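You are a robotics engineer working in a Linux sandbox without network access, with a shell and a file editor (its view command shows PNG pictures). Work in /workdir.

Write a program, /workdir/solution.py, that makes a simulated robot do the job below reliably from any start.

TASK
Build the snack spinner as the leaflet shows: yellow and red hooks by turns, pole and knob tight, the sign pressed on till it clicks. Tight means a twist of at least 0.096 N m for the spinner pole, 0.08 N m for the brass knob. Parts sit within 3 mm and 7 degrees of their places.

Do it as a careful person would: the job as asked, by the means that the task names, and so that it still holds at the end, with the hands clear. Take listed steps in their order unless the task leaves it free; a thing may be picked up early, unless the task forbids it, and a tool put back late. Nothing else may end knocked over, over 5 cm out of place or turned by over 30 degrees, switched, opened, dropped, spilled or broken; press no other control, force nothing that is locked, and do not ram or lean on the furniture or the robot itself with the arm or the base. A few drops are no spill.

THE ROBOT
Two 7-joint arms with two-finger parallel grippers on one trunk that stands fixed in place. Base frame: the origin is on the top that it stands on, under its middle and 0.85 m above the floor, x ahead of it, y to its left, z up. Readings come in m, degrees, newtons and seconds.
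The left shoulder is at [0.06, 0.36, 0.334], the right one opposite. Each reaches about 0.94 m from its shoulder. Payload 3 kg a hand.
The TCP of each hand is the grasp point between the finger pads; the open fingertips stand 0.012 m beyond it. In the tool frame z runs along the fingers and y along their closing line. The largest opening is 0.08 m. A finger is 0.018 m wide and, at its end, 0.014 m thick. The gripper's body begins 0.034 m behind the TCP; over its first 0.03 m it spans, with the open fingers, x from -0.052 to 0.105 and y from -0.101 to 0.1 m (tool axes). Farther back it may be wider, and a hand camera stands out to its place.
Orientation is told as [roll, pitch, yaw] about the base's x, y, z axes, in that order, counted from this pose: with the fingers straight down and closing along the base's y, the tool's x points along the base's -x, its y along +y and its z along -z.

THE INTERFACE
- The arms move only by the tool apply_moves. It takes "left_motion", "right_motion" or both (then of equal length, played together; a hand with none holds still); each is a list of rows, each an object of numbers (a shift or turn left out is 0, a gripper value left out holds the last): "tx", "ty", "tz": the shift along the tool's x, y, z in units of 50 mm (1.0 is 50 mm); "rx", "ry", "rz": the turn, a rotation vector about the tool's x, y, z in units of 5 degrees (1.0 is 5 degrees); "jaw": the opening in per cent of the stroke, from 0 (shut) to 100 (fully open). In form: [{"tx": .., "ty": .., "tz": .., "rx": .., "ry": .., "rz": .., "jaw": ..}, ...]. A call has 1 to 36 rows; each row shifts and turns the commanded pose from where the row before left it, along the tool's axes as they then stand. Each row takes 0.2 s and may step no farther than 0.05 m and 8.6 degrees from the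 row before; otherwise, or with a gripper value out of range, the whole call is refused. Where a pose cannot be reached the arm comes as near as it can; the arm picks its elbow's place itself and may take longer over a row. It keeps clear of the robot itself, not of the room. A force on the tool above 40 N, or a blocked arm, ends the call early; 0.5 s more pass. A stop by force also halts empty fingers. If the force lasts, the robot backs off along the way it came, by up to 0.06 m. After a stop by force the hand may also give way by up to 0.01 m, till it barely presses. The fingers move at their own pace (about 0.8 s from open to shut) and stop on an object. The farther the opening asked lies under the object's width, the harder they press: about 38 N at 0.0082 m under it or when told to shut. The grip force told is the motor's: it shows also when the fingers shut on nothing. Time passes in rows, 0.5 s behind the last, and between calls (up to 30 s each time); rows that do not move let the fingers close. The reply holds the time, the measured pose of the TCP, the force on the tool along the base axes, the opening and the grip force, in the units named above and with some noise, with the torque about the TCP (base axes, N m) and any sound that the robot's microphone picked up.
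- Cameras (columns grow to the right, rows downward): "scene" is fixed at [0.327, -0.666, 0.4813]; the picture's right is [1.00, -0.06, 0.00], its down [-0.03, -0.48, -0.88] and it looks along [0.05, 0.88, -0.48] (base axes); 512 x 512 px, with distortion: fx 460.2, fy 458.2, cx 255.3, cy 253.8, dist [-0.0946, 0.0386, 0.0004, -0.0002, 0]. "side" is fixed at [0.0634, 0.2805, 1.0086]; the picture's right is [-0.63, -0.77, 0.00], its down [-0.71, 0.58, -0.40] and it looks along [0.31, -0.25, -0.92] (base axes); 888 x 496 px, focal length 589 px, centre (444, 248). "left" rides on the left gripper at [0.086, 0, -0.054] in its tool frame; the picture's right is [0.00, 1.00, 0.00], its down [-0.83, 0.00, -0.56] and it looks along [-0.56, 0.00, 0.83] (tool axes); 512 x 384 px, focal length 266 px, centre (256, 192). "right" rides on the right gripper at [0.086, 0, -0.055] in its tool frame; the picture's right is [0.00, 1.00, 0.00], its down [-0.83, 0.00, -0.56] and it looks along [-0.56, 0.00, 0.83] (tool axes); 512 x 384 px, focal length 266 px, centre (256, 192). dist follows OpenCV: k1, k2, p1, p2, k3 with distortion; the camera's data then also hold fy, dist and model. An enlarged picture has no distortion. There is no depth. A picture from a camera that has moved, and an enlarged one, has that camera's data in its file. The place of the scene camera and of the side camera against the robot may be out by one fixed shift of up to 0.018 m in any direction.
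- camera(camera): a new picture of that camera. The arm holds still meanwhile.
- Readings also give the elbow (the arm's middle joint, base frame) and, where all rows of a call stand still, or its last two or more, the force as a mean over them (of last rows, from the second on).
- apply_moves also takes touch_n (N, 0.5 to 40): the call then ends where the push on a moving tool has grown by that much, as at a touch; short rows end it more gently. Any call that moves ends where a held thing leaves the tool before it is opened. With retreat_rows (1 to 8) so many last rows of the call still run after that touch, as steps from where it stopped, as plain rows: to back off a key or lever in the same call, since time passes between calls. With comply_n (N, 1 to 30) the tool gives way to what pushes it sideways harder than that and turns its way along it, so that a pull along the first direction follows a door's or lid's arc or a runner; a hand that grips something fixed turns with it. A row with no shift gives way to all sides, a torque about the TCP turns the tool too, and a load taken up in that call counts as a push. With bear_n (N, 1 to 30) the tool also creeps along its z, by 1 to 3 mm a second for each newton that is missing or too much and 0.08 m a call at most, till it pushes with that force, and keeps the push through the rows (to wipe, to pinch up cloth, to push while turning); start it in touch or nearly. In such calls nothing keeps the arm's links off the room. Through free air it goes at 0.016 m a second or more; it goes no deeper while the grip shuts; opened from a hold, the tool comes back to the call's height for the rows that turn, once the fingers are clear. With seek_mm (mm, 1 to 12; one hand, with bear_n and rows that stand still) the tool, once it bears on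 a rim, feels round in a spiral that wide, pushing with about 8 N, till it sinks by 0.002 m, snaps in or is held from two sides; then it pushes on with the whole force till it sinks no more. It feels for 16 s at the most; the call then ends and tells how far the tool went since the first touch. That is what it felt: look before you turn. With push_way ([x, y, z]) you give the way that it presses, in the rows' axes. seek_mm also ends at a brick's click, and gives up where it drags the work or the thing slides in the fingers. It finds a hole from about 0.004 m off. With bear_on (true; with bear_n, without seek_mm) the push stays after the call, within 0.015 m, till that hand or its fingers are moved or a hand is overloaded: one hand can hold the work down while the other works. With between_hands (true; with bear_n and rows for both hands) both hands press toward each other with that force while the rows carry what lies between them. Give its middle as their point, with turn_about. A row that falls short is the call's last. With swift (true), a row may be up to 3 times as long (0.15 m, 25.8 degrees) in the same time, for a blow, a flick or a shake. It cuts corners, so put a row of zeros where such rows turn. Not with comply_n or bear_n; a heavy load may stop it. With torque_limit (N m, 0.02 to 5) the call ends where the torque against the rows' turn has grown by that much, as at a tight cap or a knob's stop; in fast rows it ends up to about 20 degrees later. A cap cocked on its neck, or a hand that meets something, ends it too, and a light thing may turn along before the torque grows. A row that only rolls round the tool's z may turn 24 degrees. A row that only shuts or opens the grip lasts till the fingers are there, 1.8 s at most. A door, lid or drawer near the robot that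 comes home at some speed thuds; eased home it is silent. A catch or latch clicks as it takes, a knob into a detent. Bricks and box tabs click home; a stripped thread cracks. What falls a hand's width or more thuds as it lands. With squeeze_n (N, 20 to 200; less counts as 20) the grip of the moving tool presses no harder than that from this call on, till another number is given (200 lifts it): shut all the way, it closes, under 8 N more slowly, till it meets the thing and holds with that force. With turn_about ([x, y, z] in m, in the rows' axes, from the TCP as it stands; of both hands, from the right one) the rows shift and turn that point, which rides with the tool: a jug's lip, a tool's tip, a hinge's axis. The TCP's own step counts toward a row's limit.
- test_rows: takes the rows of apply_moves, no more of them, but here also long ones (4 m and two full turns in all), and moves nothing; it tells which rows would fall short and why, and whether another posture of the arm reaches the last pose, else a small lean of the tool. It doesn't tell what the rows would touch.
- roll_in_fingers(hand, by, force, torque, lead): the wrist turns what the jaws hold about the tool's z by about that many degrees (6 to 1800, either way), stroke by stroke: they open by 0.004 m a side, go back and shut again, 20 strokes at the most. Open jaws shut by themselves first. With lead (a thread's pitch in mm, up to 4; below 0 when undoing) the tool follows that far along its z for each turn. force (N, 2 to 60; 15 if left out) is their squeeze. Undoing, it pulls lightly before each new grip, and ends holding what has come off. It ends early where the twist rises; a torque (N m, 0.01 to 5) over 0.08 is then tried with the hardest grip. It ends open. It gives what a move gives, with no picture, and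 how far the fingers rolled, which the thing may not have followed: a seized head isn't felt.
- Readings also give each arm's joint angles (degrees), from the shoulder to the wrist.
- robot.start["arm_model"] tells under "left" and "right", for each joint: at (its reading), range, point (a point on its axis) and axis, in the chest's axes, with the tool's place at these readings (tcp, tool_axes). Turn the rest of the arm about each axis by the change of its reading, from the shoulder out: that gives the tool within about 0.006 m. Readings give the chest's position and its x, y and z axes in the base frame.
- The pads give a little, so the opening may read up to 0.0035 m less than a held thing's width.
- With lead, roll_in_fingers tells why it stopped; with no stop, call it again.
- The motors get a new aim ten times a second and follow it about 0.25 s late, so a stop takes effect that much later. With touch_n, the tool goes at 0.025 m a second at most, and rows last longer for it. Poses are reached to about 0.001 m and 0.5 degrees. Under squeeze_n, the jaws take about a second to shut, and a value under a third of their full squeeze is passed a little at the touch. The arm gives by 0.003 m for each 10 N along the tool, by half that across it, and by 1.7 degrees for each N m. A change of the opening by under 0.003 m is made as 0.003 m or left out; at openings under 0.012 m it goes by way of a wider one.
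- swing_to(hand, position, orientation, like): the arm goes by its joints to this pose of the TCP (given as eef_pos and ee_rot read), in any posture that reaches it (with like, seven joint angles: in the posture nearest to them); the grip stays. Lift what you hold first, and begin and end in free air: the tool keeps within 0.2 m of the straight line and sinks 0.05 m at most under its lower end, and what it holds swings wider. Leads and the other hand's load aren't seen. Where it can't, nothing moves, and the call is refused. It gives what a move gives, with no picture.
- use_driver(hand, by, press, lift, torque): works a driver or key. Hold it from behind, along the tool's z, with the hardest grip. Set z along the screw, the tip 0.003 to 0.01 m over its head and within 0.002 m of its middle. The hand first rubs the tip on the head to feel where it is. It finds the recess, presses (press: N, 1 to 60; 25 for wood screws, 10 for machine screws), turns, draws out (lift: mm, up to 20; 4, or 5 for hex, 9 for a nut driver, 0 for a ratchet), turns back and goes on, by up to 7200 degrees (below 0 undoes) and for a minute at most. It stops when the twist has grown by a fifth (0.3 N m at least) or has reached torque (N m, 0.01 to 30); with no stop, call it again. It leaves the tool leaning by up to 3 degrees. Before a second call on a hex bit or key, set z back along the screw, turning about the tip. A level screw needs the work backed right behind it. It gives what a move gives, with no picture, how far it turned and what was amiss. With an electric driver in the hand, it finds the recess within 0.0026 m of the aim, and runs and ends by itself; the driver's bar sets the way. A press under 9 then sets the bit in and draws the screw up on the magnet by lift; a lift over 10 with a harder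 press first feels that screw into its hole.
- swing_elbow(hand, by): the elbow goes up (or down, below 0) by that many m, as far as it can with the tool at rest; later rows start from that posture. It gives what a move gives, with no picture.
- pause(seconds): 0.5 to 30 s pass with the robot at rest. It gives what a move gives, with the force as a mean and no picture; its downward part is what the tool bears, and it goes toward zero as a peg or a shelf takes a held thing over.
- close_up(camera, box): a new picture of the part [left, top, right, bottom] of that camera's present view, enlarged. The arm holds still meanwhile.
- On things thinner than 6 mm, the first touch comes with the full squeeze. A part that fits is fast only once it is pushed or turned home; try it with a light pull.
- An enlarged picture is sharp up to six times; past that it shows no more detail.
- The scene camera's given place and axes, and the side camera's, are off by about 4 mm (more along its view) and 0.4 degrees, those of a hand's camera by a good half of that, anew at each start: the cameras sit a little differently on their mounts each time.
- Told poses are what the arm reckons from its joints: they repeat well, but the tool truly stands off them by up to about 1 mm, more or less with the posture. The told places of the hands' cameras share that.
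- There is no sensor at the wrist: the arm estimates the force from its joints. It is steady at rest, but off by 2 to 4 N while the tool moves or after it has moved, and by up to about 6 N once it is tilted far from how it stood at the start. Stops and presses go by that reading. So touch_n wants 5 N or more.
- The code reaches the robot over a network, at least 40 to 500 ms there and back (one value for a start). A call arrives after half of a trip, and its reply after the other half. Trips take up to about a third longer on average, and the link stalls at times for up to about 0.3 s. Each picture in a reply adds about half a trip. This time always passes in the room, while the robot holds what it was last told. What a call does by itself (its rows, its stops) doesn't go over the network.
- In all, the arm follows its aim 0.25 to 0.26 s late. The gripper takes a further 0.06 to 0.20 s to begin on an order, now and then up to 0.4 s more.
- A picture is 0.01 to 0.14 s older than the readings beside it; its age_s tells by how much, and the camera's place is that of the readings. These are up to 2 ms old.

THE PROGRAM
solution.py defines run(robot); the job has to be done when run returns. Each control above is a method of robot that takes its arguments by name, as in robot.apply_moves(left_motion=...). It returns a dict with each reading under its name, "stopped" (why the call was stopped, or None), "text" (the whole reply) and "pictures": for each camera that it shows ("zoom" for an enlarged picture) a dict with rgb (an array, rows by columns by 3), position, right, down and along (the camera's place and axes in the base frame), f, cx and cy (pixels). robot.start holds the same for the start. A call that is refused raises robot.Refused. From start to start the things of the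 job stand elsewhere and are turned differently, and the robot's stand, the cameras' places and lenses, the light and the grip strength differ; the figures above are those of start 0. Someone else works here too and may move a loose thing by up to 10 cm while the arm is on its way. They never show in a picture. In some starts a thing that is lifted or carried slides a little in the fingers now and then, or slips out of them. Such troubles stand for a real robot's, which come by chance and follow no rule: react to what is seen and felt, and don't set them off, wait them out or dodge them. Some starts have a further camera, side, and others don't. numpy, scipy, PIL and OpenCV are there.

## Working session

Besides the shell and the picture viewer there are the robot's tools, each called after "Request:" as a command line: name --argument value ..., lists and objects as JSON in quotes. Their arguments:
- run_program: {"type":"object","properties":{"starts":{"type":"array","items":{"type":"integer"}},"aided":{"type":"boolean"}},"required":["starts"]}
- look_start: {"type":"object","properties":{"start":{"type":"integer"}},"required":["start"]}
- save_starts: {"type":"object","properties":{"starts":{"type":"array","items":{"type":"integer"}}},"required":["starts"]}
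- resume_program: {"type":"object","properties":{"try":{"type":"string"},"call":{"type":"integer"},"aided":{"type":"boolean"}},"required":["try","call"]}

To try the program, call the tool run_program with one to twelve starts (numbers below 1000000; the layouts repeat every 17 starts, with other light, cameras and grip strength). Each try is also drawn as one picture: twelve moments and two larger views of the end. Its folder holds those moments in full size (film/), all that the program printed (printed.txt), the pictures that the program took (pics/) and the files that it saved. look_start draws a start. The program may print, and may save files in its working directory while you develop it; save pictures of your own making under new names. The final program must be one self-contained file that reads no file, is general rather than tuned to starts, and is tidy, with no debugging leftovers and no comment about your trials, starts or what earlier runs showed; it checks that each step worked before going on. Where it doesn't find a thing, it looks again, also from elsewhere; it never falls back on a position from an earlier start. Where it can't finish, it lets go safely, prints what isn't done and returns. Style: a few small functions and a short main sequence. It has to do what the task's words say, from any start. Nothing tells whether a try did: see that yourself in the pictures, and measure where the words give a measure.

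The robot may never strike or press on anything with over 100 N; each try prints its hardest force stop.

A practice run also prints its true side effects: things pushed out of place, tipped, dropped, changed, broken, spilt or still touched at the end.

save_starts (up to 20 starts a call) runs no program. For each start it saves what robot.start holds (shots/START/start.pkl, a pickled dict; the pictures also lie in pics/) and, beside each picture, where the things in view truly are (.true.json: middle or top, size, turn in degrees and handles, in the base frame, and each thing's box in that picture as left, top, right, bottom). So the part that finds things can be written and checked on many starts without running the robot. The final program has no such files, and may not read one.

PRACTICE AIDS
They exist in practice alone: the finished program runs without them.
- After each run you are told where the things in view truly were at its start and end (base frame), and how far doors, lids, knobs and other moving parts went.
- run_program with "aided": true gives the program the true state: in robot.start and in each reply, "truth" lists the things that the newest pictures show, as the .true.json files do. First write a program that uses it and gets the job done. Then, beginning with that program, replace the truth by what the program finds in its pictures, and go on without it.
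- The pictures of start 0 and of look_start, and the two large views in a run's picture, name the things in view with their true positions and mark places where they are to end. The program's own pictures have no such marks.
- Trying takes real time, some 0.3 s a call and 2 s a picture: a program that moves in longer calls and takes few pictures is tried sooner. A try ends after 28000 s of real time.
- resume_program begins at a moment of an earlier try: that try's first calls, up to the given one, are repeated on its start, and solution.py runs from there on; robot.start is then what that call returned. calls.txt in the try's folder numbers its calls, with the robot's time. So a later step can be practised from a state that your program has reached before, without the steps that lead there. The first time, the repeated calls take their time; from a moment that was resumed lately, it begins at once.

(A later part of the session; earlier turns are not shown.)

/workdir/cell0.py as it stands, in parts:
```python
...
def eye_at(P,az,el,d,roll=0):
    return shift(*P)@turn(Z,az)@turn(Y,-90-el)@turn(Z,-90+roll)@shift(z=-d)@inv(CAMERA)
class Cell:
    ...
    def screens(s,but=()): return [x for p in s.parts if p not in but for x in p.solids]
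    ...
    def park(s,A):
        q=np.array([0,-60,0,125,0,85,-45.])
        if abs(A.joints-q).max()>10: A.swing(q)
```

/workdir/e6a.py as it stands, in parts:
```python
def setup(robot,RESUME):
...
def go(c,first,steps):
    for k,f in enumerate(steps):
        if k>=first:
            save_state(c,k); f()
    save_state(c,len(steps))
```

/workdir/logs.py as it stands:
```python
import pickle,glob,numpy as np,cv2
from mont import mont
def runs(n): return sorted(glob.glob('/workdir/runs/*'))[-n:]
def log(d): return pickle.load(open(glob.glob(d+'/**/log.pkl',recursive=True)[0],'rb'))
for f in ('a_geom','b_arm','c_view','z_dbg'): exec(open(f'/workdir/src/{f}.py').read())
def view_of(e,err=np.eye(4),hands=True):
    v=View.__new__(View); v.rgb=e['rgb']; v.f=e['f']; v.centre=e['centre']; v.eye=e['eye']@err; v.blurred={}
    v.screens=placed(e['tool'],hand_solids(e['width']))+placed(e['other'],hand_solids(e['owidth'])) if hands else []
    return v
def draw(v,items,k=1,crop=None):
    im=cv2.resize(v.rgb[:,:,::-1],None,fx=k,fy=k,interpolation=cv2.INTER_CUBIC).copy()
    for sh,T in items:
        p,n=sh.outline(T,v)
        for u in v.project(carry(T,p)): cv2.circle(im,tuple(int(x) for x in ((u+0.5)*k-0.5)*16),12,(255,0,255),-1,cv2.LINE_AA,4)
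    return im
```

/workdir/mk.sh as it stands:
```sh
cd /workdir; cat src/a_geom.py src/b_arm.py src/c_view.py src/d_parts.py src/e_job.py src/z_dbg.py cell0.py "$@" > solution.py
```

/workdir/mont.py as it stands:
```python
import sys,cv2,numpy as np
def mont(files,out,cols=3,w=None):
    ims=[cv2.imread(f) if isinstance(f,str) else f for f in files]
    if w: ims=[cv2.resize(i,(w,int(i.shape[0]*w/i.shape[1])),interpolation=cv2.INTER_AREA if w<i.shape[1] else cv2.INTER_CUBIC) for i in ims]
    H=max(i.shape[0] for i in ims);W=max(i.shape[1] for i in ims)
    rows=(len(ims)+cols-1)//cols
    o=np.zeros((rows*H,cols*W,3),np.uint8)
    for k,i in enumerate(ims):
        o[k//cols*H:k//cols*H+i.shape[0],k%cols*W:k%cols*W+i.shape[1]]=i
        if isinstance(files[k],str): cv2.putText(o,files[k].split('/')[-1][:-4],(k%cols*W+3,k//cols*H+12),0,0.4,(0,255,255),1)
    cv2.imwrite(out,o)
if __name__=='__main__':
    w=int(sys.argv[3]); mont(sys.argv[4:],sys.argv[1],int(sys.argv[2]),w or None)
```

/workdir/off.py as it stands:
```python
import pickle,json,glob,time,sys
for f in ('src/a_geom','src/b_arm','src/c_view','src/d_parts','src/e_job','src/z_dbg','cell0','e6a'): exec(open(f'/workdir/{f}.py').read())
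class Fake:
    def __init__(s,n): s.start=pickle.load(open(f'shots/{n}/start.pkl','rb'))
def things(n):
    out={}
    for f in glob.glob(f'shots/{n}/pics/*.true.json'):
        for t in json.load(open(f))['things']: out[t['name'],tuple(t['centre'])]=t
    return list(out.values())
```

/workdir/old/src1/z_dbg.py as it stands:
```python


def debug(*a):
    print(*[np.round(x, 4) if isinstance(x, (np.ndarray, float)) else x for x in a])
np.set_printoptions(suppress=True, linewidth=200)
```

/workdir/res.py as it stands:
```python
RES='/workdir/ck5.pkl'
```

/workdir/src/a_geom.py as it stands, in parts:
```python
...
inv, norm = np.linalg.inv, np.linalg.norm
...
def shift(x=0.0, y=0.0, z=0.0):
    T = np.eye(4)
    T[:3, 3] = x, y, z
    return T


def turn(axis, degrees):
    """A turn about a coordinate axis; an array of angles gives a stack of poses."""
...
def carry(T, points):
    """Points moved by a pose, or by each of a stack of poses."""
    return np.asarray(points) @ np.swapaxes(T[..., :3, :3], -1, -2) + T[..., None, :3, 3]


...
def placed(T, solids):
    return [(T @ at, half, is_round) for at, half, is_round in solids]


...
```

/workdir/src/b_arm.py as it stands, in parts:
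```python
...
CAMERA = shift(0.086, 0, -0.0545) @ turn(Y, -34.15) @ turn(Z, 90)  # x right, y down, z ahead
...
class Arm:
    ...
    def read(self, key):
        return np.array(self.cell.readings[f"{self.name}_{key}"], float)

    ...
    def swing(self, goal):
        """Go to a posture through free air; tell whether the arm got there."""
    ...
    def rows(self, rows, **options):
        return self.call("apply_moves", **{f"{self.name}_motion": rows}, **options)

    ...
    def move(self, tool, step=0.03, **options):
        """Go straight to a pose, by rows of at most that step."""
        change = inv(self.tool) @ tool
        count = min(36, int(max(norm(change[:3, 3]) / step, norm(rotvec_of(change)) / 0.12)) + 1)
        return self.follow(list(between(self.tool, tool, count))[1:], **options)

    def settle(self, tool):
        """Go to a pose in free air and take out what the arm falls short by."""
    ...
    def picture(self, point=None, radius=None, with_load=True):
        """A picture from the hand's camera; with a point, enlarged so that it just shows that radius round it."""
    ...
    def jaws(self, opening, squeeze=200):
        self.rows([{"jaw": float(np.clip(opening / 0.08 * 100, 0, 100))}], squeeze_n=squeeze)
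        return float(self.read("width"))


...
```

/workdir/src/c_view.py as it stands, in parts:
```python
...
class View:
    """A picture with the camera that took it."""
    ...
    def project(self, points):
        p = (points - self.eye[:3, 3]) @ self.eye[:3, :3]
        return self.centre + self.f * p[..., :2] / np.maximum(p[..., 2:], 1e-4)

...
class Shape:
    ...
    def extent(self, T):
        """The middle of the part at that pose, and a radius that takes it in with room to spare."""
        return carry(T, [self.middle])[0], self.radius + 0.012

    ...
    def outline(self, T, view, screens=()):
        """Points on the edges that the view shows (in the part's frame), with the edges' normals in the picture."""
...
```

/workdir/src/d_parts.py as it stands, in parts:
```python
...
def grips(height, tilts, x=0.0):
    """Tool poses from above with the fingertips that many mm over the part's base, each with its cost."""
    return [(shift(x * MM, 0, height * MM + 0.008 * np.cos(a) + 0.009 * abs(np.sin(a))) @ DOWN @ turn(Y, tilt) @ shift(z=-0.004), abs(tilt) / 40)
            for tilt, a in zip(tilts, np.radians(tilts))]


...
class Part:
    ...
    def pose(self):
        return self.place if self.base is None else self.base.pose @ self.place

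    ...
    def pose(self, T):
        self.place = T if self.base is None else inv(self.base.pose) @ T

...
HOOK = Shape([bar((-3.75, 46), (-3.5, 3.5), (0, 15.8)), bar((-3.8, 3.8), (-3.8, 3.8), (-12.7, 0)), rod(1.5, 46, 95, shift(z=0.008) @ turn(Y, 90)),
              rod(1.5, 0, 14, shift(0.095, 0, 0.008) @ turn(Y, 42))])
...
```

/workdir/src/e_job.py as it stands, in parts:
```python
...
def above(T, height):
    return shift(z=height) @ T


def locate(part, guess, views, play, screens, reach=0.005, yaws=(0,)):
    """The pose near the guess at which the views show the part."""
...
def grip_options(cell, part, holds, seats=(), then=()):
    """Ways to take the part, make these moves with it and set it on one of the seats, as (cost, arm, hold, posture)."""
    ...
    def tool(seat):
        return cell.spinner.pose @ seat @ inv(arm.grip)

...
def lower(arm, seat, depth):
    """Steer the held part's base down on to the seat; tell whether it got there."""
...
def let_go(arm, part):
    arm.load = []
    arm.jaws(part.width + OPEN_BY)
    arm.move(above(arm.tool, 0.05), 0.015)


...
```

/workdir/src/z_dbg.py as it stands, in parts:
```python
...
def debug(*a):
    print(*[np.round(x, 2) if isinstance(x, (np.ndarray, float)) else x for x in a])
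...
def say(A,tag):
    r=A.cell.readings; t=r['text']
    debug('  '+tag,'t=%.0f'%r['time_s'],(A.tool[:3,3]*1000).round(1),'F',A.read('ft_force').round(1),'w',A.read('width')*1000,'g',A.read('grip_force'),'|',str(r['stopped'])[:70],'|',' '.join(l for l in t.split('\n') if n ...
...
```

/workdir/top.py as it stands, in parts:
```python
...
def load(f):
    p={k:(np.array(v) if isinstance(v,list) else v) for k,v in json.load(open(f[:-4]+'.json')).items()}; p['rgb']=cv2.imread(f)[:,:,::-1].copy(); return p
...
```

```bash
cd /workdir && cut -c1-260 runs/035_start3/printed.txt | head -70; ls runs/035_start3 runs/035_start3/film
```

```text
== checkpoint 5 call 424 t 537.8
slide {np.float64(0.0): np.float64(99.0), np.float64(0.01): np.float64(101.4), np.float64(0.02): np.float64(101.8), np.float64(0.03): np.float64(5.597269774132623), np.float64(0.04): np.float64(5.690865177347183)}
refused right [ 13. -32.  19. 127.   2.  69.  -8.] [  0. -60.   0. 125.   0.  85. -45.]
grip hook left 1.44 tilt 0.0 [-14.   6.  11. 158.  -4.  16. -89.]
  locate hook 0.73 [444.65 405.92  21.04] [-0.92 -0.35  0.04] [ 0.   0.1 -0.2]
  guided t=559 [474.7 373.7  35.8] F [-3.8  0.6  0.9] w 11.8 g 1.4 | None | 
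hub [4.6  4.06 3.85 3.8  3.62 3.54 3.65 3.74 3.75 3.63 3.75 4.07] [0, 2, 4] 0
refused left [ -6. -26.   5. 139.  -4.  51. -66.] [  0. -60.   0. 125.   0.  85. -45.]
grip hook right 3.62 tilt 0.0 [  57.   61.   26.   65.  -27.   59. -185.]
  locate hook 0.74 [271.77 411.17  20.74] [-6.17 -3.23 -0.26] [-0.1 -0.2 -2.6]
  shut t=588 [270.8 379.3  36.1] F [0.6 0.7 0.2] w 6.8 g 29.3 | None | 
  at [ 58.   5.   6. 120.  -1.  55.  15.] [ 0.  0. 65.] [ 0.  0. 35.]
  held hook 0.78 [ 4.86  0.04 -4.81] [ 0.1 -3.3 -0. ] [0.77 0.78 0.78 0.77 0.78]
  locate spinner 0.71 [275.17 103.86  -0.06] [ 0.62  0.62 -1.11] [-0.  -0.  -0.2]
    -0.7,0.5,-23.1 -0.5,0.4,-21.4 0.7,-0.4,-19.9 -0.5,-0.3,-19.0 -0.6,-0.7,-18.3 -0.6,-0.5,-18.0 -0.2,-0.2,-18.0 1.5,1.7,-12.6 0.8,0.8,-11.1
  down t=615 [309.5 144.8 214.6] F [-1.  -2.   2.8] w 6.8 g 29.2 | stopped in row 3 (right hand): the force on the tool changed by as muc | 
  left [ 0.89  0.88 -3.27]
    2.1,0.9,-5.8
  down t=618 [309.4 144.9 214.5] F [-1.  -3.3  1.8] w 6.8 g 28.8 | stopped in row 3 (right hand): the force on the tool changed by as muc | 
  left [ 1.98  0.83 -3.3 ]
    0.9,1.7,-5.9
  down t=622 [309.5 144.8 214.6] F [-1.6 -3.9  1.7] w 6.8 g 29.0 | stopped in row 3 (right hand): the force on the tool changed by as muc | 
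  left [ 0.92  1.75 -2.95]
  hub -71.0 -71.13 2
== checkpoint 6 call 488 t 624.6
slide {np.float64(0.0): np.float64(1.7044294419096724), np.float64(0.01): np.float64(4.322998009556855), np.float64(0.02): np.float64(4.7867889047810195), np.float64(0.03): np.float64(5.241368816839134), np.float64(0.04): np.float64(5.921326017124159)}
hub [3.05 3.41 3.47 3.16 2.9  2.91 3.03 3.21 3.06 3.1  3.05 3.02] [0, 4] 0
grip hook right 3.05 tilt 0.0 [ 68.  61.   5.  60.  -5.  59. -17.]
  locate hook 0.55 [311.04 409.24  21.43] [-4.24 -3.96  0.43] [ 0.2 -0.4 -0.5]
  shut t=639 [309.6 378.2  35.9] F [0.4 1.8 0.4] w 6.8 g 29.2 | None | 
  at [132.  -0. -65. 126.  -0.  54. -41.] [-75.   0.  65.] [-75.   0.  35.]
  held hook 0.72 [ 4.34 -0.22 -3.21] [0.  3.  0.3] [0.72 0.72 0.72 0.67 0.61]
  locate spinner 0.62 [274.91 103.6   -0.09] [ 0.16 -0.32 -0.03] [-0.1  0.  -0.4]
    2.9,-15.9,-48.6 0.2,-3.9,-49.0 -0.8,-1.2,-49.5 0.0,-0.7,-49.3 -0.7,0.1,-49.5 0.4,-0.5,-49.2 -0.4,-0.8,-49.3 -0.2,-0.9,-49.3 0.1,-0.9,-49.3 -0.6,-0.7,-49.3
  down t=665 [287.4  62.  264.1] F [-0.9  8.7  5.1] w 7.2 g 29.0 | stopped in row 1 (right hand): the force on the tool passed its limit  | stops so far: 3, the hardest at 59 N
  left [  1.15  -3.24 -51.88]
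    1.9,-1.8,-52.8 1.2,-1.4,-53.1 -0.3,-0.2,-52.9 0.0,0.1,-51.2 0.1,-0.3,-50.4 0.2,-0.3,-49.9 -0.2,-0.2,-49.9
  down t=672 [288.1  62.  263.2] F [-1.7  7.8  3.1] w 7.2 g 29.1 | stopped in row 1 (right hand): the force on the tool changed by as muc | stops so far: 3, the hardest at 59 N
  left [  1.54  -3.27 -51.13]
    0.2,-1.6,-52.8 -0.4,-0.9,-54.0 -0.2,-0.5,-53.5 0.2,0.3,-51.8 0.5,-0.2,-50.6 0.6,-0.7,-49.9 -0.1,-0.5,-49.8 0.3,-0.7,-49.7 -0.3,-0.2,-49.7 0.1,-0.5,-49.6
  down t=682 [288.5  62.  263.6] F [-1.5  8.9  2.5] w 7.2 g 28.9 | stopped in row 1 (right hand): the force on the tool changed by as muc | stops so far: 3, the hardest at 59 N
  left [  0.2   -2.29 -51.63]
    -1.3,-1.9,-53.9 -0.3,-1.4,-54.0 0.7,-0.1,-53.3 -0.7,-0.3,-52.7 0.2,0.2,-50.9
  down t=688 [286.5  60.8 262.5] F [-1.4  8.1 -1.4] w 7.2 g 28.6 | stopped in row 1 (right hand): the force on the tool changed by as muc | stops so far: 3, the hardest at 59 N
  left [  1.12  -2.13 -50.58]
    2.3,-2.5,-53.4
  down t=690 [286.4  61.4 265.2] F [-3.6  7.2 -0.1] w 7.2 g 29.0 | stopped in row 1 (right hand): the force on the tool changed by as muc | stops so far: 3, the hardest at 59 N
  left [  2.44  -3.71 -53.43]
    3.7,-1.3,-58.3 0.3,1.0,-56.7 0.0,0.0,-54.8 0.2,0.0,-53.6 -0.1,0.0,-52.2 -0.1,0.4,-51.1 -1.1,0.2,-49.1 -0.3,0.5,-47.5 -0.4,0.4,-46.8 -0.2,0.4,-45.1 -0.2,0.5,-43.9
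  down t=701 [290.7  58.2 256.1] F [ 2.5 -6.2 -0.5] w 6.8 g 28.9 | stopped in row 1 (right hand): the force on the tool changed by as muc | stops so far: 3, the hardest at 59 N
  left [ -0.21   0.52 -43.94]
    -0.1,2.0,-46.7
  down t=703 [290.1  58.2 259.5] F [ 1.9 -4.6 -0.6] w 6.8 g 28.5 | stopped in row 1 (right hand): the force on the tool changed by as muc | stops so far: 3, the hardest at 59 N
  left [ -0.15   2.03 -47.14]
    -2.1,1.9,-51.9
  down t=705 [290.5  58.8 264.8] F [ 1.7 -0.6  0.6] w 6.8 g 28.7 | stopped in row 1 (right hand): the force on the tool changed by as muc | stops so far: 3, the hardest at 59 N
  left [ -1.98   1.84 -52.88]
    -2.9,0.2,-56.9 -0.4,0.6,-55.6 -0.8,0.6,-54.5
  down t=709 [286.9  60.1 266. ] F [1.  0.4 0.4] w 6.8 g 29.1 | stopped in row 1 (right hand): the force on the tool changed by as muc | stops so far: 3, the hardest at 59 N
  left [  0.2   -0.03 -54.03]
    -0.3,-1.6,-58.4 -0.1,0.2,-56.3 -0.5,-0.2,-54.6 -0.8,-0.2,-53.7 0.3,-0.0,-53.8
  down t=714 [286.4  58.6 265.7] F [ 0.1 -0.6  0.9] w 6.8 g 29.2 | stopped in row 1 (right hand): the force on the tool changed by as muc | stops so far: 3, the hardest at 59 N
  left [  0.19   0.04 -53.83]
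    1.3,-1.6,-57.7 0.6,-0.3,-56.0 -0.0,-0.1,-54.3 0.1,-0.1,-52.9 -0.1,0.1,-51.9 0.0,0.3,-50.8 -0.7,-0.1,-48.0 -0.2,0.2,-47.2 0.2,0.6,-45.2 0.0,0.6,-44.4
  down t=724 [287.2  56.6 256. ] F [ 0.9 -0.7  0.4] w 6.8 g 29.1 | stopped in row 1 (right hand): the force on the tool changed by as muc | stops so far: 3, the hardest at 59 N
  left [ -0.12   0.65 -43.98]
    1.6,-0.1,-46.5 0.2,-0.3,-46.5 0.2,-0.1,-45.5 0.3,-0.2,-43.9
  down t=729 [288.6  56.9 255.7] F [1.5 0.1 0.2] w 6.8 g 29.0 | stopped in row 1 (right hand): the force on the tool changed by as muc | stops so far: 3, the hardest at 59 N
  left [ -0.    -0.26 -43.83]
    2.2,0.4,-47.7 0.2,-0.6,-46.4 0.0,-0.4,-44.9 0.2,0.3,-43.8
runs/035_start3:
calls.txt
ck5.pkl
ck6.pkl
film
film.png
k000.jpg
k001.jpg
k002.jpg
k003.jpg
k004.jpg
k005.jpg
k006.jpg
k007.jpg
k008.jpg
k009.jpg
k010.jpg
pics
printed.txt
solution.py

runs/035_start3/film:
00_536s.png
01_565s.png
02_565s.png
03_597s.png
04_625s.png
05_625s.png
06_658s.png
07_658s.png
08_693s.png
09_730s.png
10_730s.png
11_734s.png
```

View /workdir/runs/035_start3/film.png

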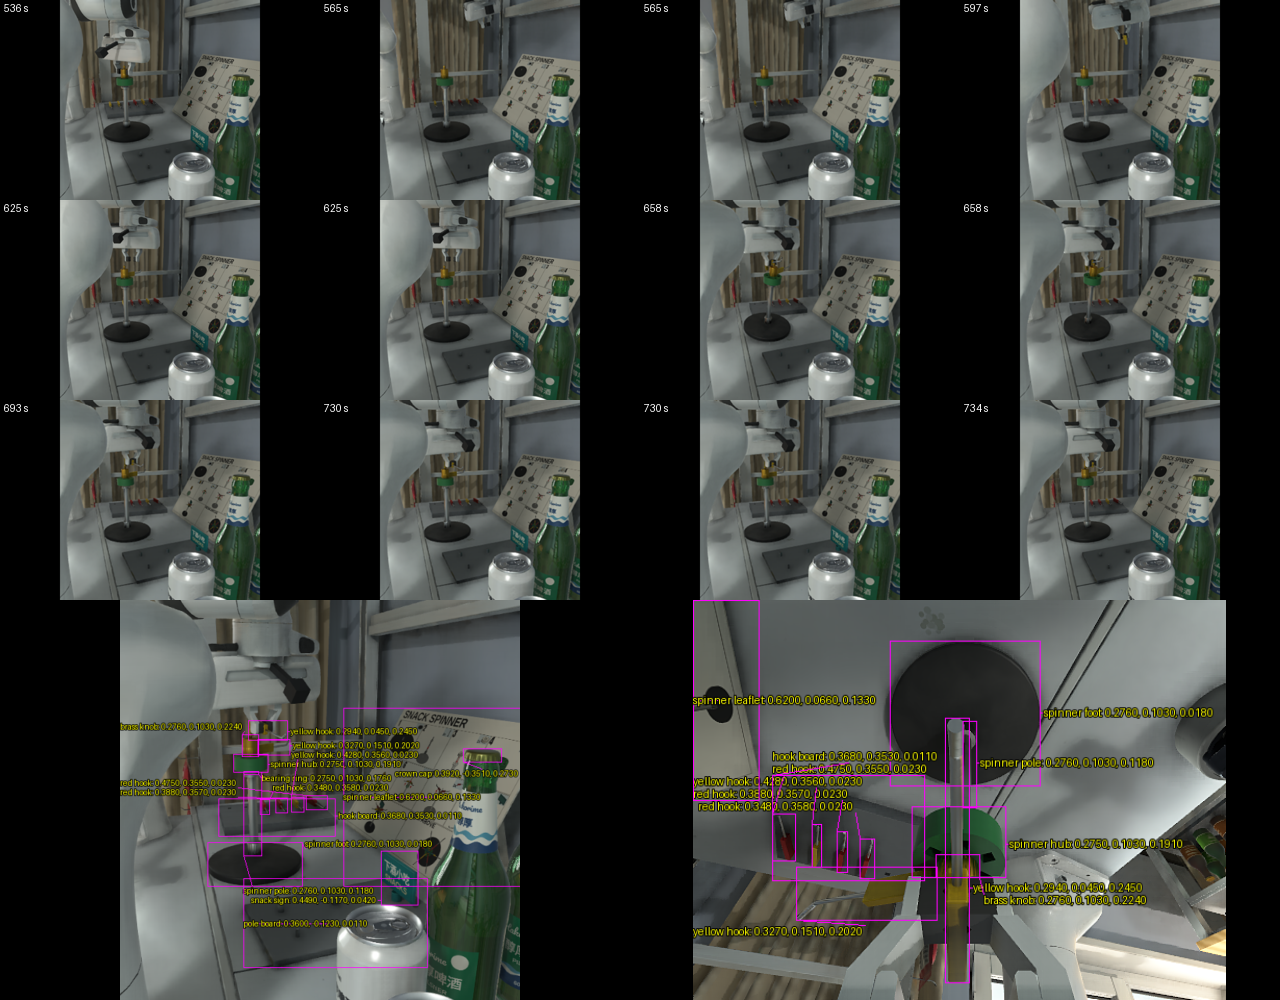

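```bash
cd /workdir && python3 mont.py /tmp/m.png 4 400 runs/035_start3/k0*.jpg
```

```text
(no output)
```

View /tmp/m.png

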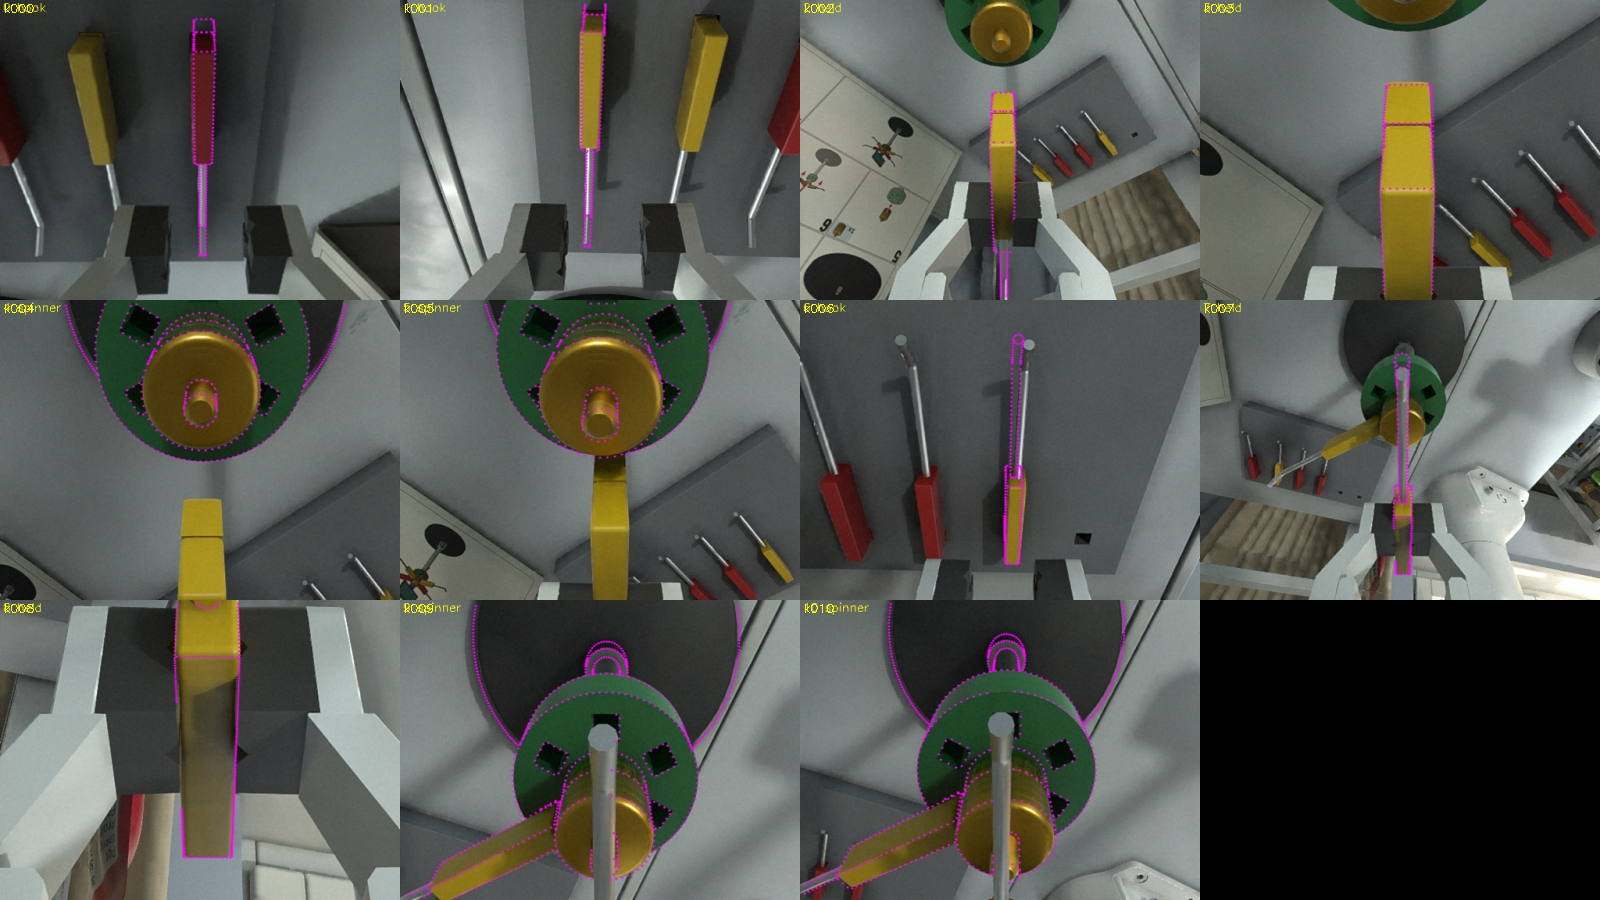

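```bash
cd /workdir && sed -n 462,490p runs/035_start3/calls.txt | cut -c1-220; cat dims.py; ls runs/035_start3/pics | head -40
```

```text
462 598.9 s close_up
463 599.1 s close_up
464 600.7 s apply_moves
465 600.9 s close_up
466 601.8 s apply_moves
467 602.0 s close_up
468 603.8 s apply_moves
469 604.7 s apply_moves
470 605.5 s apply_moves
471 606.4 s apply_moves
472 607.2 s apply_moves
473 608.1 s apply_moves
474 608.9 s apply_moves
475 609.8 s apply_moves
476 610.8 s apply_moves
477 611.6 s apply_moves
478 613.4 s apply_moves
479 614.6 s apply_moves
480 615.5 s apply_moves
481 616.8 s apply_moves
482 618.1 s apply_moves
483 618.9 s apply_moves
484 620.3 s apply_moves
485 621.5 s apply_moves
486 623.1 s apply_moves
487 624.6 s apply_moves
488 624.8 s camera
489 627.4 s apply_moves
490 629.0 s swing_to
from logs import *
from scipy.optimize import least_squares
def fit_dims(make,x0,Ts,groups,names=None,rounds=(6,4,3,2,2,2),lock=None,verbose=True):
    """make(x)->Shape; Ts: poses; groups: views per pose; fits dims (mm) and poses"""
    x=np.array(x0,float); Ts=list(Ts); n=len(x)
    for reach in rounds:
        J=[];g=[];c=[]
        for k,(T,vs) in enumerate(zip(Ts,groups)):
            for v in vs:
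                sh=make(x); eye=carry(inv(T),[v.eye[:3,3]])[0]; sp=max(0.0003,5*norm(eye-sh.middle)/v.f)
                for si,so in enumerate(sh.solids+sh.marks):
                    e=edges_of(so,eye,sp); P=carry(T,e[:,:3])
                    seen=v.shows(P)&~hidden(P,v.eye[:3,3],placed(T,sh.solids)+v.screens)
                    if not seen.any(): continue
                    e=e[seen];P=P[seen]; px=v.project(P); al=unit(v.project(P+1e-4*e[:,3:]@T[:3,:3].T)-px); nr=al[:,::-1]*[1,-1]
                    off,cl=find_edges(v,px,nr,reach); j=np.zeros((len(P),n+6*len(Ts)))
                    loc=carry(inv(so[0]),e[:,:3])/np.maximum(so[1],1e-9)
                    for i in range(n):
                        y=x.copy();y[i]+=1e-3;s2=make(y);s2=(s2.solids+s2.marks)[si]
                        j[:,i]=((v.project(carry(T@s2[0],loc*s2[1]))-px)*nr).sum(1)/1e-3
                    j[:,n+6*k:n+6*k+6]=((v.project(carry(T@NUDGES,e[:,:3]))-px)*nr).sum(-1).T/1e-6*np.array([1e-3]*3+[np.radians(1)]*3)
                    J.append(j);g.append(off);c.append(cl)
        J,g,c=map(np.concatenate,(J,g,c)); st=np.zeros(J.shape[1]); W=np.eye(J.shape[1])*1.0
        if lock is not None:
            for k in range(len(Ts)):
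                for i in lock: W[n+6*k+i,n+6*k+i]=1e9
        for sc in reach*np.array([1,.6,.4,.3]):
            t=c/(1+((g-J@st)/sc)**2)**2; st=np.linalg.solve(J.T*t@J+W,J.T*t@g)
        x+=st[:n]
        for k in range(len(Ts)): s=st[n+6*k:n+6*k+6]; Ts[k]=Ts[k]@pose(s[:3]*1e-3,np.radians(s[3:]))
    if verbose: print({a:round(float(b),2) for a,b in zip(names or range(n),x)},'q',np.mean(c*np.exp(-(g-J@st)**2/3)).round(2),[ (T[:3,3]*1000).round(1) for T in Ts[:3]])
    return x,Ts
m=1e-3
def cyl(r,a,b,at=np.eye(4)): return cylinder(r*m,a*m,b*m,at)
def bx(xs,ys,zs,at=np.eye(4)): return box(*[np.array(v)*m for v in (xs,ys,zs)],at)
481_zoom.json
481_zoom.png
502_zoom.json
502_zoom.png
515_zoom.json
515_zoom.png
516_zoom.json
516_zoom.png
518_zoom.json
518_zoom.png
520_zoom.json
520_zoom.png
541_scene.json
541_scene.png
546_zoom.json
546_zoom.png
558_zoom.json
558_zoom.png
559_zoom.json
559_zoom.png
561_zoom.json
561_zoom.png
563_zoom.json
563_zoom.png
```

```bash
cd /workdir && cat > e8.py <<'EOF'
def run(robot):
    c,first=setup(robot,RES)
    foot,pole,ring,hub,knob,sign,pb,hb,*hooks=c.parts
    R,L=c.arms
    out=[]
    def rec(v,tag,T):
        out.append((tag,dict(rgb=v.rgb,f=v.f,cx=v.centre[0]+.5,cy=v.centre[1]+.5),v.eye,v.screens,T,L.tool))
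    for idx,s in ((4,0),(3,180)):
        h=hooks[idx]
        h.holds=[(shift(0.017)@turn(Z,s)@g,k) for g,k in grips(2.5,[0])]
        c.arms=[L,R]
        opts=[o for o in grip_options(c,h,h.holds) if o[1] is L]
        _,A,hold,q=opts[0]; c.park(R); A.jaws(0.021); A.swing(q)
        v=A.picture(*h.shape.extent(h.pose)); h.pose=locate(h,h.pose,[v],(0.003,0.003,0.0002,0.5,0.5,3),c.screens([h])); rec(v,'board%d'%idx,h.pose)
        A.settle(above(h.pose@hold,0.02)); A.move(h.pose@hold,0.005); say(A,'at'); P0=A.tool
        A.jaws(0); say(A,'shut'); A.grip=inv(A.tool)@h.pose; home=h.pose; h.base=h.place=None
        A.move(above(A.tool,0.02),0.005); A.move(above(A.tool,0.05)); A.load=placed(A.grip,h.shape.solids)
        A.go([[shift(0.45,0.3,0.33)@turn(Z,a)@inv(A.grip)] for a in (0,180)])
        T=A.tool@A.grip
        for p,r in (((0.05,0,0),0.07),((0,0,0),0.025),((0.046,0,0.008),0.02),((0.1,0,0.012),0.02)):
            rec(A.picture(carry(T,[p])[0],r,False),'own%d'%idx,T)
        P=carry(T,[(0.045,0,0)])[0]
        for azs,el in (((-90,),0),((-130,-120),10),((-50,-60),10),((-90,-100),-20)):
            try: R.go([[eye_at(P,az+180,el,d,ro)] for az in azs for d in (0.17,0.2,0.25) for ro in (0,180,90,-90)])
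            except Trouble as t: debug(t); continue
            debug('eye',(R.tool@CAMERA)[:3,3])
            for p,r in (((0.05,0,0),0.06),((0,0,0),0.02),((0.046,0,0.008),0.02),((0.1,0,0.012),0.02)):
                rec(R.picture(carry(T,[p])[0],r,False),'side%d'%idx,T)
        c.park(R)
        A.go([[above(P0,0.06)]]); A.settle(above(P0,0.02))
        if idx==4:
            A.move(shift(0.012)@A.tool)
            for k in range(7):
                A.rows([{'tz':0.0015/0.05}]); say(A,'step')
            A.rows([{}]*3); say(A,'still'); A.rows([{}]*3); say(A,'still')
            A.move(above(A.tool,0.01)); say(A,'up')
            A.settle(above(P0,0.02))
        debug(lower(A,home,0.015)); h.base=hb; h.pose=home; let_go(A,h)
    pickle.dump(out,open('views.pkl','wb'))
EOF
sh mk.sh e6a.py res.py e8.py
```

```text
(no output)
```

Request:
resume_program --try "027_start3" --call 424 --aided true

```text
start 3: the program crashed; ended at 590 s after 48 calls; force stops 0; side effects: none; picture: runs/036_start3/film.png
truly, at the start (base frame, m): spinner foot middle [0.274, 0.104, 0.018], turned -131.0 degrees; bearing ring middle [0.259, -0.153, 0.014], turned 135.0 degrees; spinner hub middle [0.356, -0.095, 0.021], turned -87.0 degrees; yellow hook middle [0.245, 0.354, 0.023], turned -90.0 degrees; yellow hook middle [0.285, 0.354, 0.023], turned -90.0 degrees; red hook middle [0.325, 0.354, 0.023], turned -90.0 degrees; red hook middle [0.365, 0.354, 0.023], turned -90.0 degrees; yellow hook middle [0.405, 0.354, 0.023], turned -90.0 degrees; red hook middle [0.445, 0.354, 0.023], turned -90.0 degrees; spinner pole middle [0.389, -0.163, 0.106], turned -87.0 degrees; brass knob middle [0.325, -0.174, 0.023], turned 39.0 degrees; snack sign middle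 [0.447, -0.116, 0.042], turned -87.0 degrees; spinner leaflet middle [0.62, 0.066, 0.133], turned -88.0 degrees; right curtain middle [0.176, 0.723, 0.359], slid to 0.6446 (shut 0.0, open 0.806); hook board middle [0.345, 0.35, 0.011], turned -90.0 degrees; bean packet middle [0.18, 0.59, 0.06], turned -90.0 degrees
truly, at the end (base frame, m): spinner foot middle [0.274, 0.104, 0.018], turned -132.0 degrees; bearing ring middle [0.274, 0.104, 0.176], turned -131.0 degrees; spinner hub middle [0.274, 0.104, 0.191], turned -71.0 degrees; yellow hook middle [0.245, 0.354, 0.023], turned -90.0 degrees; yellow hook middle [0.285, 0.354, 0.023], turned -90.0 degrees; red hook middle [0.325, 0.354, 0.023], turned -90.0 degrees; red hook middle [0.365, 0.354, 0.023], turned -90.0 degrees; yellow hook middle [0.405, 0.354, 0.023], turned -90.0 degrees; red hook middle [0.445, 0.354, 0.023], turned -90.0 degrees; spinner pole middle [0.274, 0.104, 0.118], turned 63.0 degrees; brass knob middle [0.274, 0.104, 0.224], turned -24.0 degrees; snack sign middle [0.449, -0.117, 0.042], turned -86.0 degrees; hook board middle [0.345, 0.35, 0.011], turned -90.0 degrees; bean packet middle [0.18, 0.59, 0.06], turned -90.0 degrees; bean packet middle [0.18, 0.59, -0.085], turned -84.0 degrees; spinner leaflet middle [0.62, 0.066, 0.133], turned -88.0 degrees
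truly, parts that move: right curtain slides from 0 (shut) to 806 (open) mm: 644.6 at the start, 644.6 to 644.6 on the way, 644.6 at the end
refused right [ 13. -32.  19. 128.   2.  69.  -9.] [  0. -60.   0. 125.   0.  85. -45.]
  locate hook 0.73 [404.64 405.67  20.99] [-0.67 -0.36 -0.01] [-0.1  0.1 -0.1]
  at t=554 [404.6 388.9  35.4] F [-0.5  2.2  1.7] w 21.3 g 0.2 | None | 
  shut t=555 [404.7 388.8  35.4] F [-0.7  2.2  2. ] w 6.8 g 29.4 | None | 
the right arm finds no way to where it is needed
the right arm finds no way to where it is needed
the right arm finds no way to where it is needed
the right arm finds no way to where it is needed
  step t=570 [417.2 389.4  53.6] F [-2.1  2.3 -0.3] w 6.8 g 28.9 | None | 
  step t=571 [417.2 389.1  52.7] F [-1.7  0.9  0.8] w 6.8 g 29.5 | None | 
  step t=572 [417.3 389.   52.6] F [-3.1  1.1  5.8] w 6.8 g 28.6 | None | 
  step t=573 [417.4 389.   52.6] F [-4.   0.6  9.7] w 6.8 g 28.7 | None | 
  step t=574 [417.6 389.   52.5] F [-5.3 -0.1 15.7] w 6.8 g 29.3 | None | 
  step t=575 [417.7 389.1  52.5] F [-4.3 -0.7 18.4] w 6.8 g 28.6 | None | 
  step t=576 [417.8 388.2  51.1] F [-4.4 -2.9 21.1] w 6.8 g 28.7 | None | 
  still t=577 [418.1 388.4  50.9] F [-3.9 -2.  20.7] w 6.8 g 29.6 | None | 
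  still t=578 [418.2 388.6  50.9] F [-3.5 -1.6 20.3] w 6.8 g 29.3 | None | 
  up t=579 [417.  388.7  54.1] F [-0.4  1.9 -0.1] w 6.8 g 28.8 | None | 
    -0.2,-0.4,-20.7 0.1,0.1,-18.9 0.0,0.2,-17.1 0.0,0.3,-16.2 0.1,-0.2,-15.2
  down t=588 [404.6 389.   50.5] F [-1.5  2.9  0.1] w 6.8 g 29.4 | stopped in row 1 (left hand): the force on the tool changed by as much | 
  left [  0.17  -0.28 -15.19]
False
Traceback (most recent call last):
  File "solution.py", line 1001, in run
    _,A,hold,q=opts[0]; c.park(R); A.jaws(0.021); A.swing(q)
               ~~~~^^^
IndexError: list index out of range
```

```bash
cd /workdir && ls runs/036_start3/pics/*.png | tail -8; python3 mont.py /tmp/m.png 3 512 $(ls runs/036_start3/pics/*.png | tail -6)
```

```text
runs/036_start3/pics/481_zoom.png
runs/036_start3/pics/491_zoom.png
runs/036_start3/pics/492_zoom.png
runs/036_start3/pics/493_zoom.png
runs/036_start3/pics/494_zoom.png
```

View /tmp/m.png

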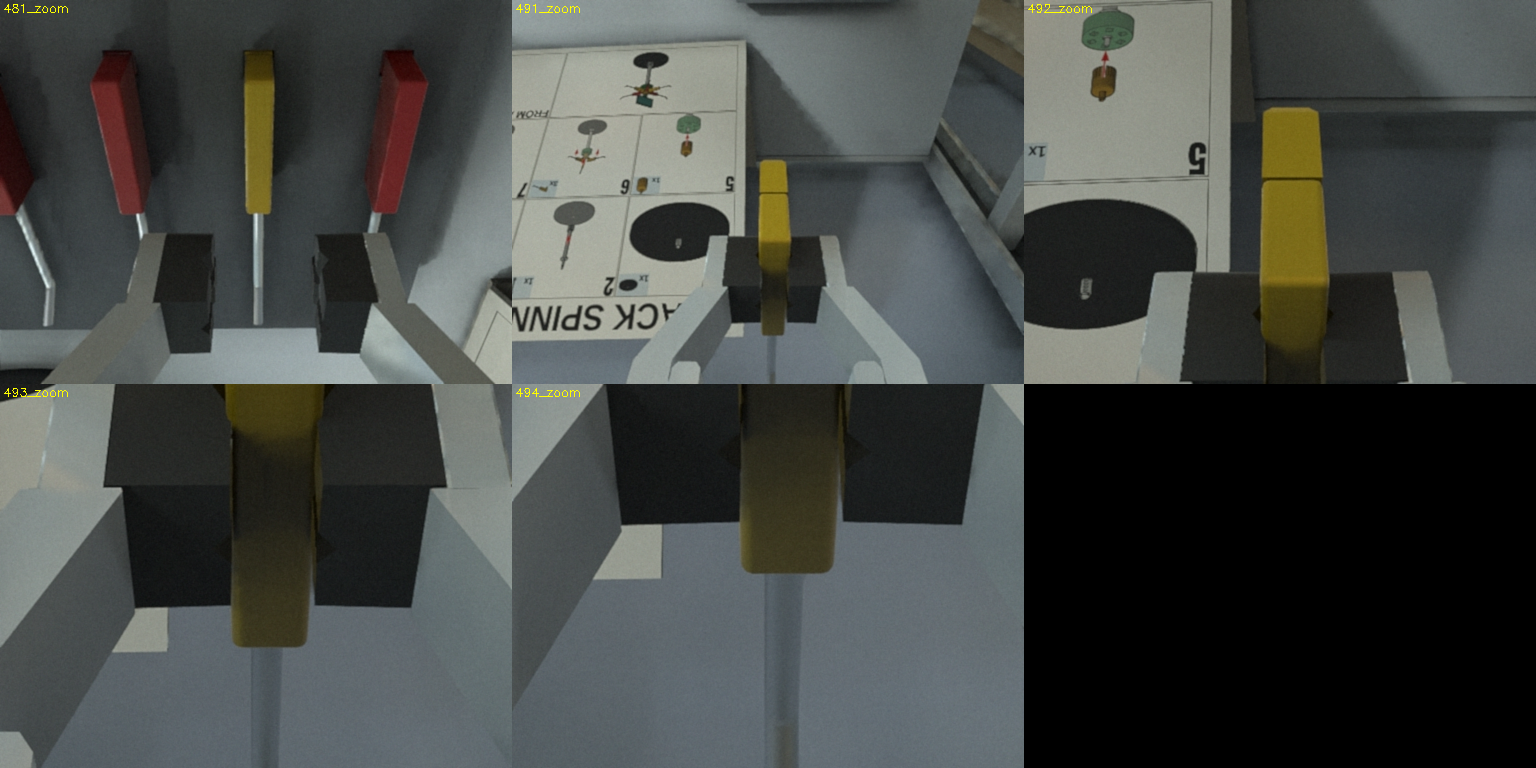

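```bash
cd /workdir && sed -i 's/az+180,el/az,el/; s/for idx,s in ((4,0),(3,180))/for idx,s in ((4,0),)/' e8.py && sed -i 's/^        if idx==4:/        if 0:/' e8.py && sh mk.sh e6a.py res.py e8.py && python3 -c "
exec(open('off.py').read())
c,_=setup(Fake(3),'ck5.pkl')
foot,pole,ring,hub,knob,sign,pb,hb,*hooks=c.parts
for h in hooks:
  for s in (0,180):
    hs=[(shift(0.017)@turn(Z,s)@g,k) for g,k in grips(2.5,[0])]
    print(s,[(round(o[0],1),o[1].name,o[3].round()) for o in grip_options(c,h,hs)])
"
```

```text
0 []
180 []
0 [(np.float64(3.3), 'right', array([  68.,   63.,   10.,   57.,  -10.,   61., -193.])), (np.float64(5.0), 'left', array([-43.,  10.,  43., 157., 158., -18., 111.]))]
180 [(np.float64(2.5), 'right', array([ 62.,  64.,  20.,  57., -20.,  62.,  -9.])), (np.float64(4.6), 'left', array([-47.,  10.,  48., 157., 155., -18., -65.]))]
0 [(np.float64(3.3), 'right', array([  73.,   67.,   -4.,   48.,    4.,   65., -201.]))]
180 [(np.float64(2.4), 'right', array([ 78.,  68., -17.,  48.,  17.,  66., -25.]))]
0 [(np.float64(3.0), 'left', array([  99.,   20.,  -88.,  167.,   61.,   24., -137.]))]
180 []
0 [(np.float64(1.9), 'left', array([ 24.,   2., -28., 165.,   3.,  13., -97.]))]
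180 [(np.float64(2.0), 'left', array([ 51.,   3., -54., 165.,   9.,  13.,  79.]))]
0 [(np.float64(1.7), 'left', array([  7.,   6., -10., 158.,   4.,  16., -97.]))]
180 [(np.float64(1.6), 'left', array([ 22.,   7., -24., 158.,  10.,  16.,  79.]))]
```

Request:
resume_program --try "027_start3" --call 424 --aided true

```text
start 3: the program ran to its end; ended at 617 s after 68 calls; force stops 0; side effects: none; picture: runs/037_start3/film.png
truly, at the start (base frame, m): spinner foot middle [0.274, 0.104, 0.018], turned -131.0 degrees; bearing ring middle [0.259, -0.153, 0.014], turned 135.0 degrees; spinner hub middle [0.356, -0.095, 0.021], turned -87.0 degrees; yellow hook middle [0.245, 0.354, 0.023], turned -90.0 degrees; yellow hook middle [0.285, 0.354, 0.023], turned -90.0 degrees; red hook middle [0.325, 0.354, 0.023], turned -90.0 degrees; red hook middle [0.365, 0.354, 0.023], turned -90.0 degrees; yellow hook middle [0.405, 0.354, 0.023], turned -90.0 degrees; red hook middle [0.445, 0.354, 0.023], turned -90.0 degrees; spinner pole middle [0.389, -0.163, 0.106], turned -87.0 degrees; brass knob middle [0.325, -0.174, 0.023], turned 39.0 degrees; snack sign middle [0.447, -0.116, 0.042], turned -87.0 degrees; spinner leaflet middle [0.62, 0.066, 0.133], turned -88.0 degrees; right curtain middle [0.176, 0.723, 0.359], slid to 0.6446 (shut 0.0, open 0.806); hook board middle [0.345, 0.35, 0.011], turned -90.0 degrees; bean packet middle [0.18, 0.59, 0.06], turned -90.0 degrees
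truly, at the end (base frame, m): spinner foot middle [0.274, 0.104, 0.018], turned -132.0 degrees; bearing ring middle [0.274, 0.104, 0.176], turned -131.0 degrees; spinner hub middle [0.274, 0.104, 0.191], turned -71.0 degrees; yellow hook middle [0.245, 0.354, 0.023], turned -90.0 degrees; yellow hook middle [0.285, 0.354, 0.023], turned -90.0 degrees; red hook middle [0.325, 0.354, 0.023], turned -90.0 degrees; red hook middle [0.365, 0.354, 0.023], turned -90.0 degrees; yellow hook middle [0.405, 0.354, 0.023], turned -90.0 degrees; red hook middle [0.445, 0.354, 0.023], turned -90.0 degrees; spinner pole middle [0.274, 0.104, 0.118], turned 63.0 degrees; brass knob middle [0.274, 0.104, 0.224], turned -24.0 degrees; snack sign middle [0.449, -0.117, 0.042], turned -86.0 degrees; hook board middle [0.345, 0.35, 0.011], turned -90.0 degrees; bean packet middle [0.18, 0.59, 0.06], turned -90.0 degrees; bean packet middle [0.18, 0.59, -0.085], turned -84.0 degrees; spinner leaflet middle [0.62, 0.066, 0.133], turned -88.0 degrees
truly, parts that move: right curtain slides from 0 (shut) to 806 (open) mm: 644.6 at the start, 644.6 to 644.6 on the way, 644.6 at the end
refused right [ 13. -32.  19. 128.   2.  69.  -9.] [  0. -60.   0. 125.   0.  85. -45.]
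  locate hook 0.73 [404.64 405.67  20.99] [-0.67 -0.36 -0.01] [-0.1  0.1 -0.1]
  at t=554 [404.6 388.7  35.6] F [-0.1  1.7  1.6] w 21.3 g 0.0 | None | 
  shut t=555 [404.7 388.6  35.7] F [-0.1  1.5  2.2] w 6.8 g 29.4 | None | 
eye [0.49 0.05 0.33]
eye [0.37 0.09 0.37]
eye [0.62 0.09 0.37]
eye [0.49 0.11 0.26]
refused right [  8. -42.  12. 127.  17.  62. -57.] [  0. -60.   0. 125.   0.  85. -45.]
  rows [ -5. -60.   2. 125.   4.  85. -49.] [ 0.85  0.1  -0.04] None
    0.4,-0.3,-19.6 -0.8,0.5,-18.8 0.7,-0.1,-17.1 -0.4,0.3,-14.9 -0.3,0.4,-14.0 0.1,-0.2,-12.2 -0.0,-0.2,-11.0
  down t=614 [404.4 389.   35.8] F [-0.4  1.2  1.3] w 6.8 g 29.2 | stopped in row 2 (left hand): the force on the tool changed by as much | 
  left [ 0.17 -0.32 -0.01]
True
```

```bash
cd /workdir && cat > t.py <<'EOF'
exec(open('off.py').read())
V=pickle.load(open('runs/037_start3/views.pkl','rb'))
fs=[]
for k,(tag,p,eye,scr,T,tool) in enumerate(V):
    v=View(p,eye,scr); im=v.rgb[:,:,::-1].copy()
    pts,n=HOOK.outline(T,v)
    for u in v.project(carry(T,pts))[::2]: cv2.circle(im,tuple(int(x*16) for x in u),10,(255,0,255),-1,cv2.LINE_AA,4)
    cv2.imwrite(f'/tmp/v{k:02d}.png',im)
EOF
python3 t.py; python3 mont.py /tmp/m.png 4 480 /tmp/v0[5-9].png /tmp/v1[0-9].png /tmp/v20.png
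```

```text
(no output)
```

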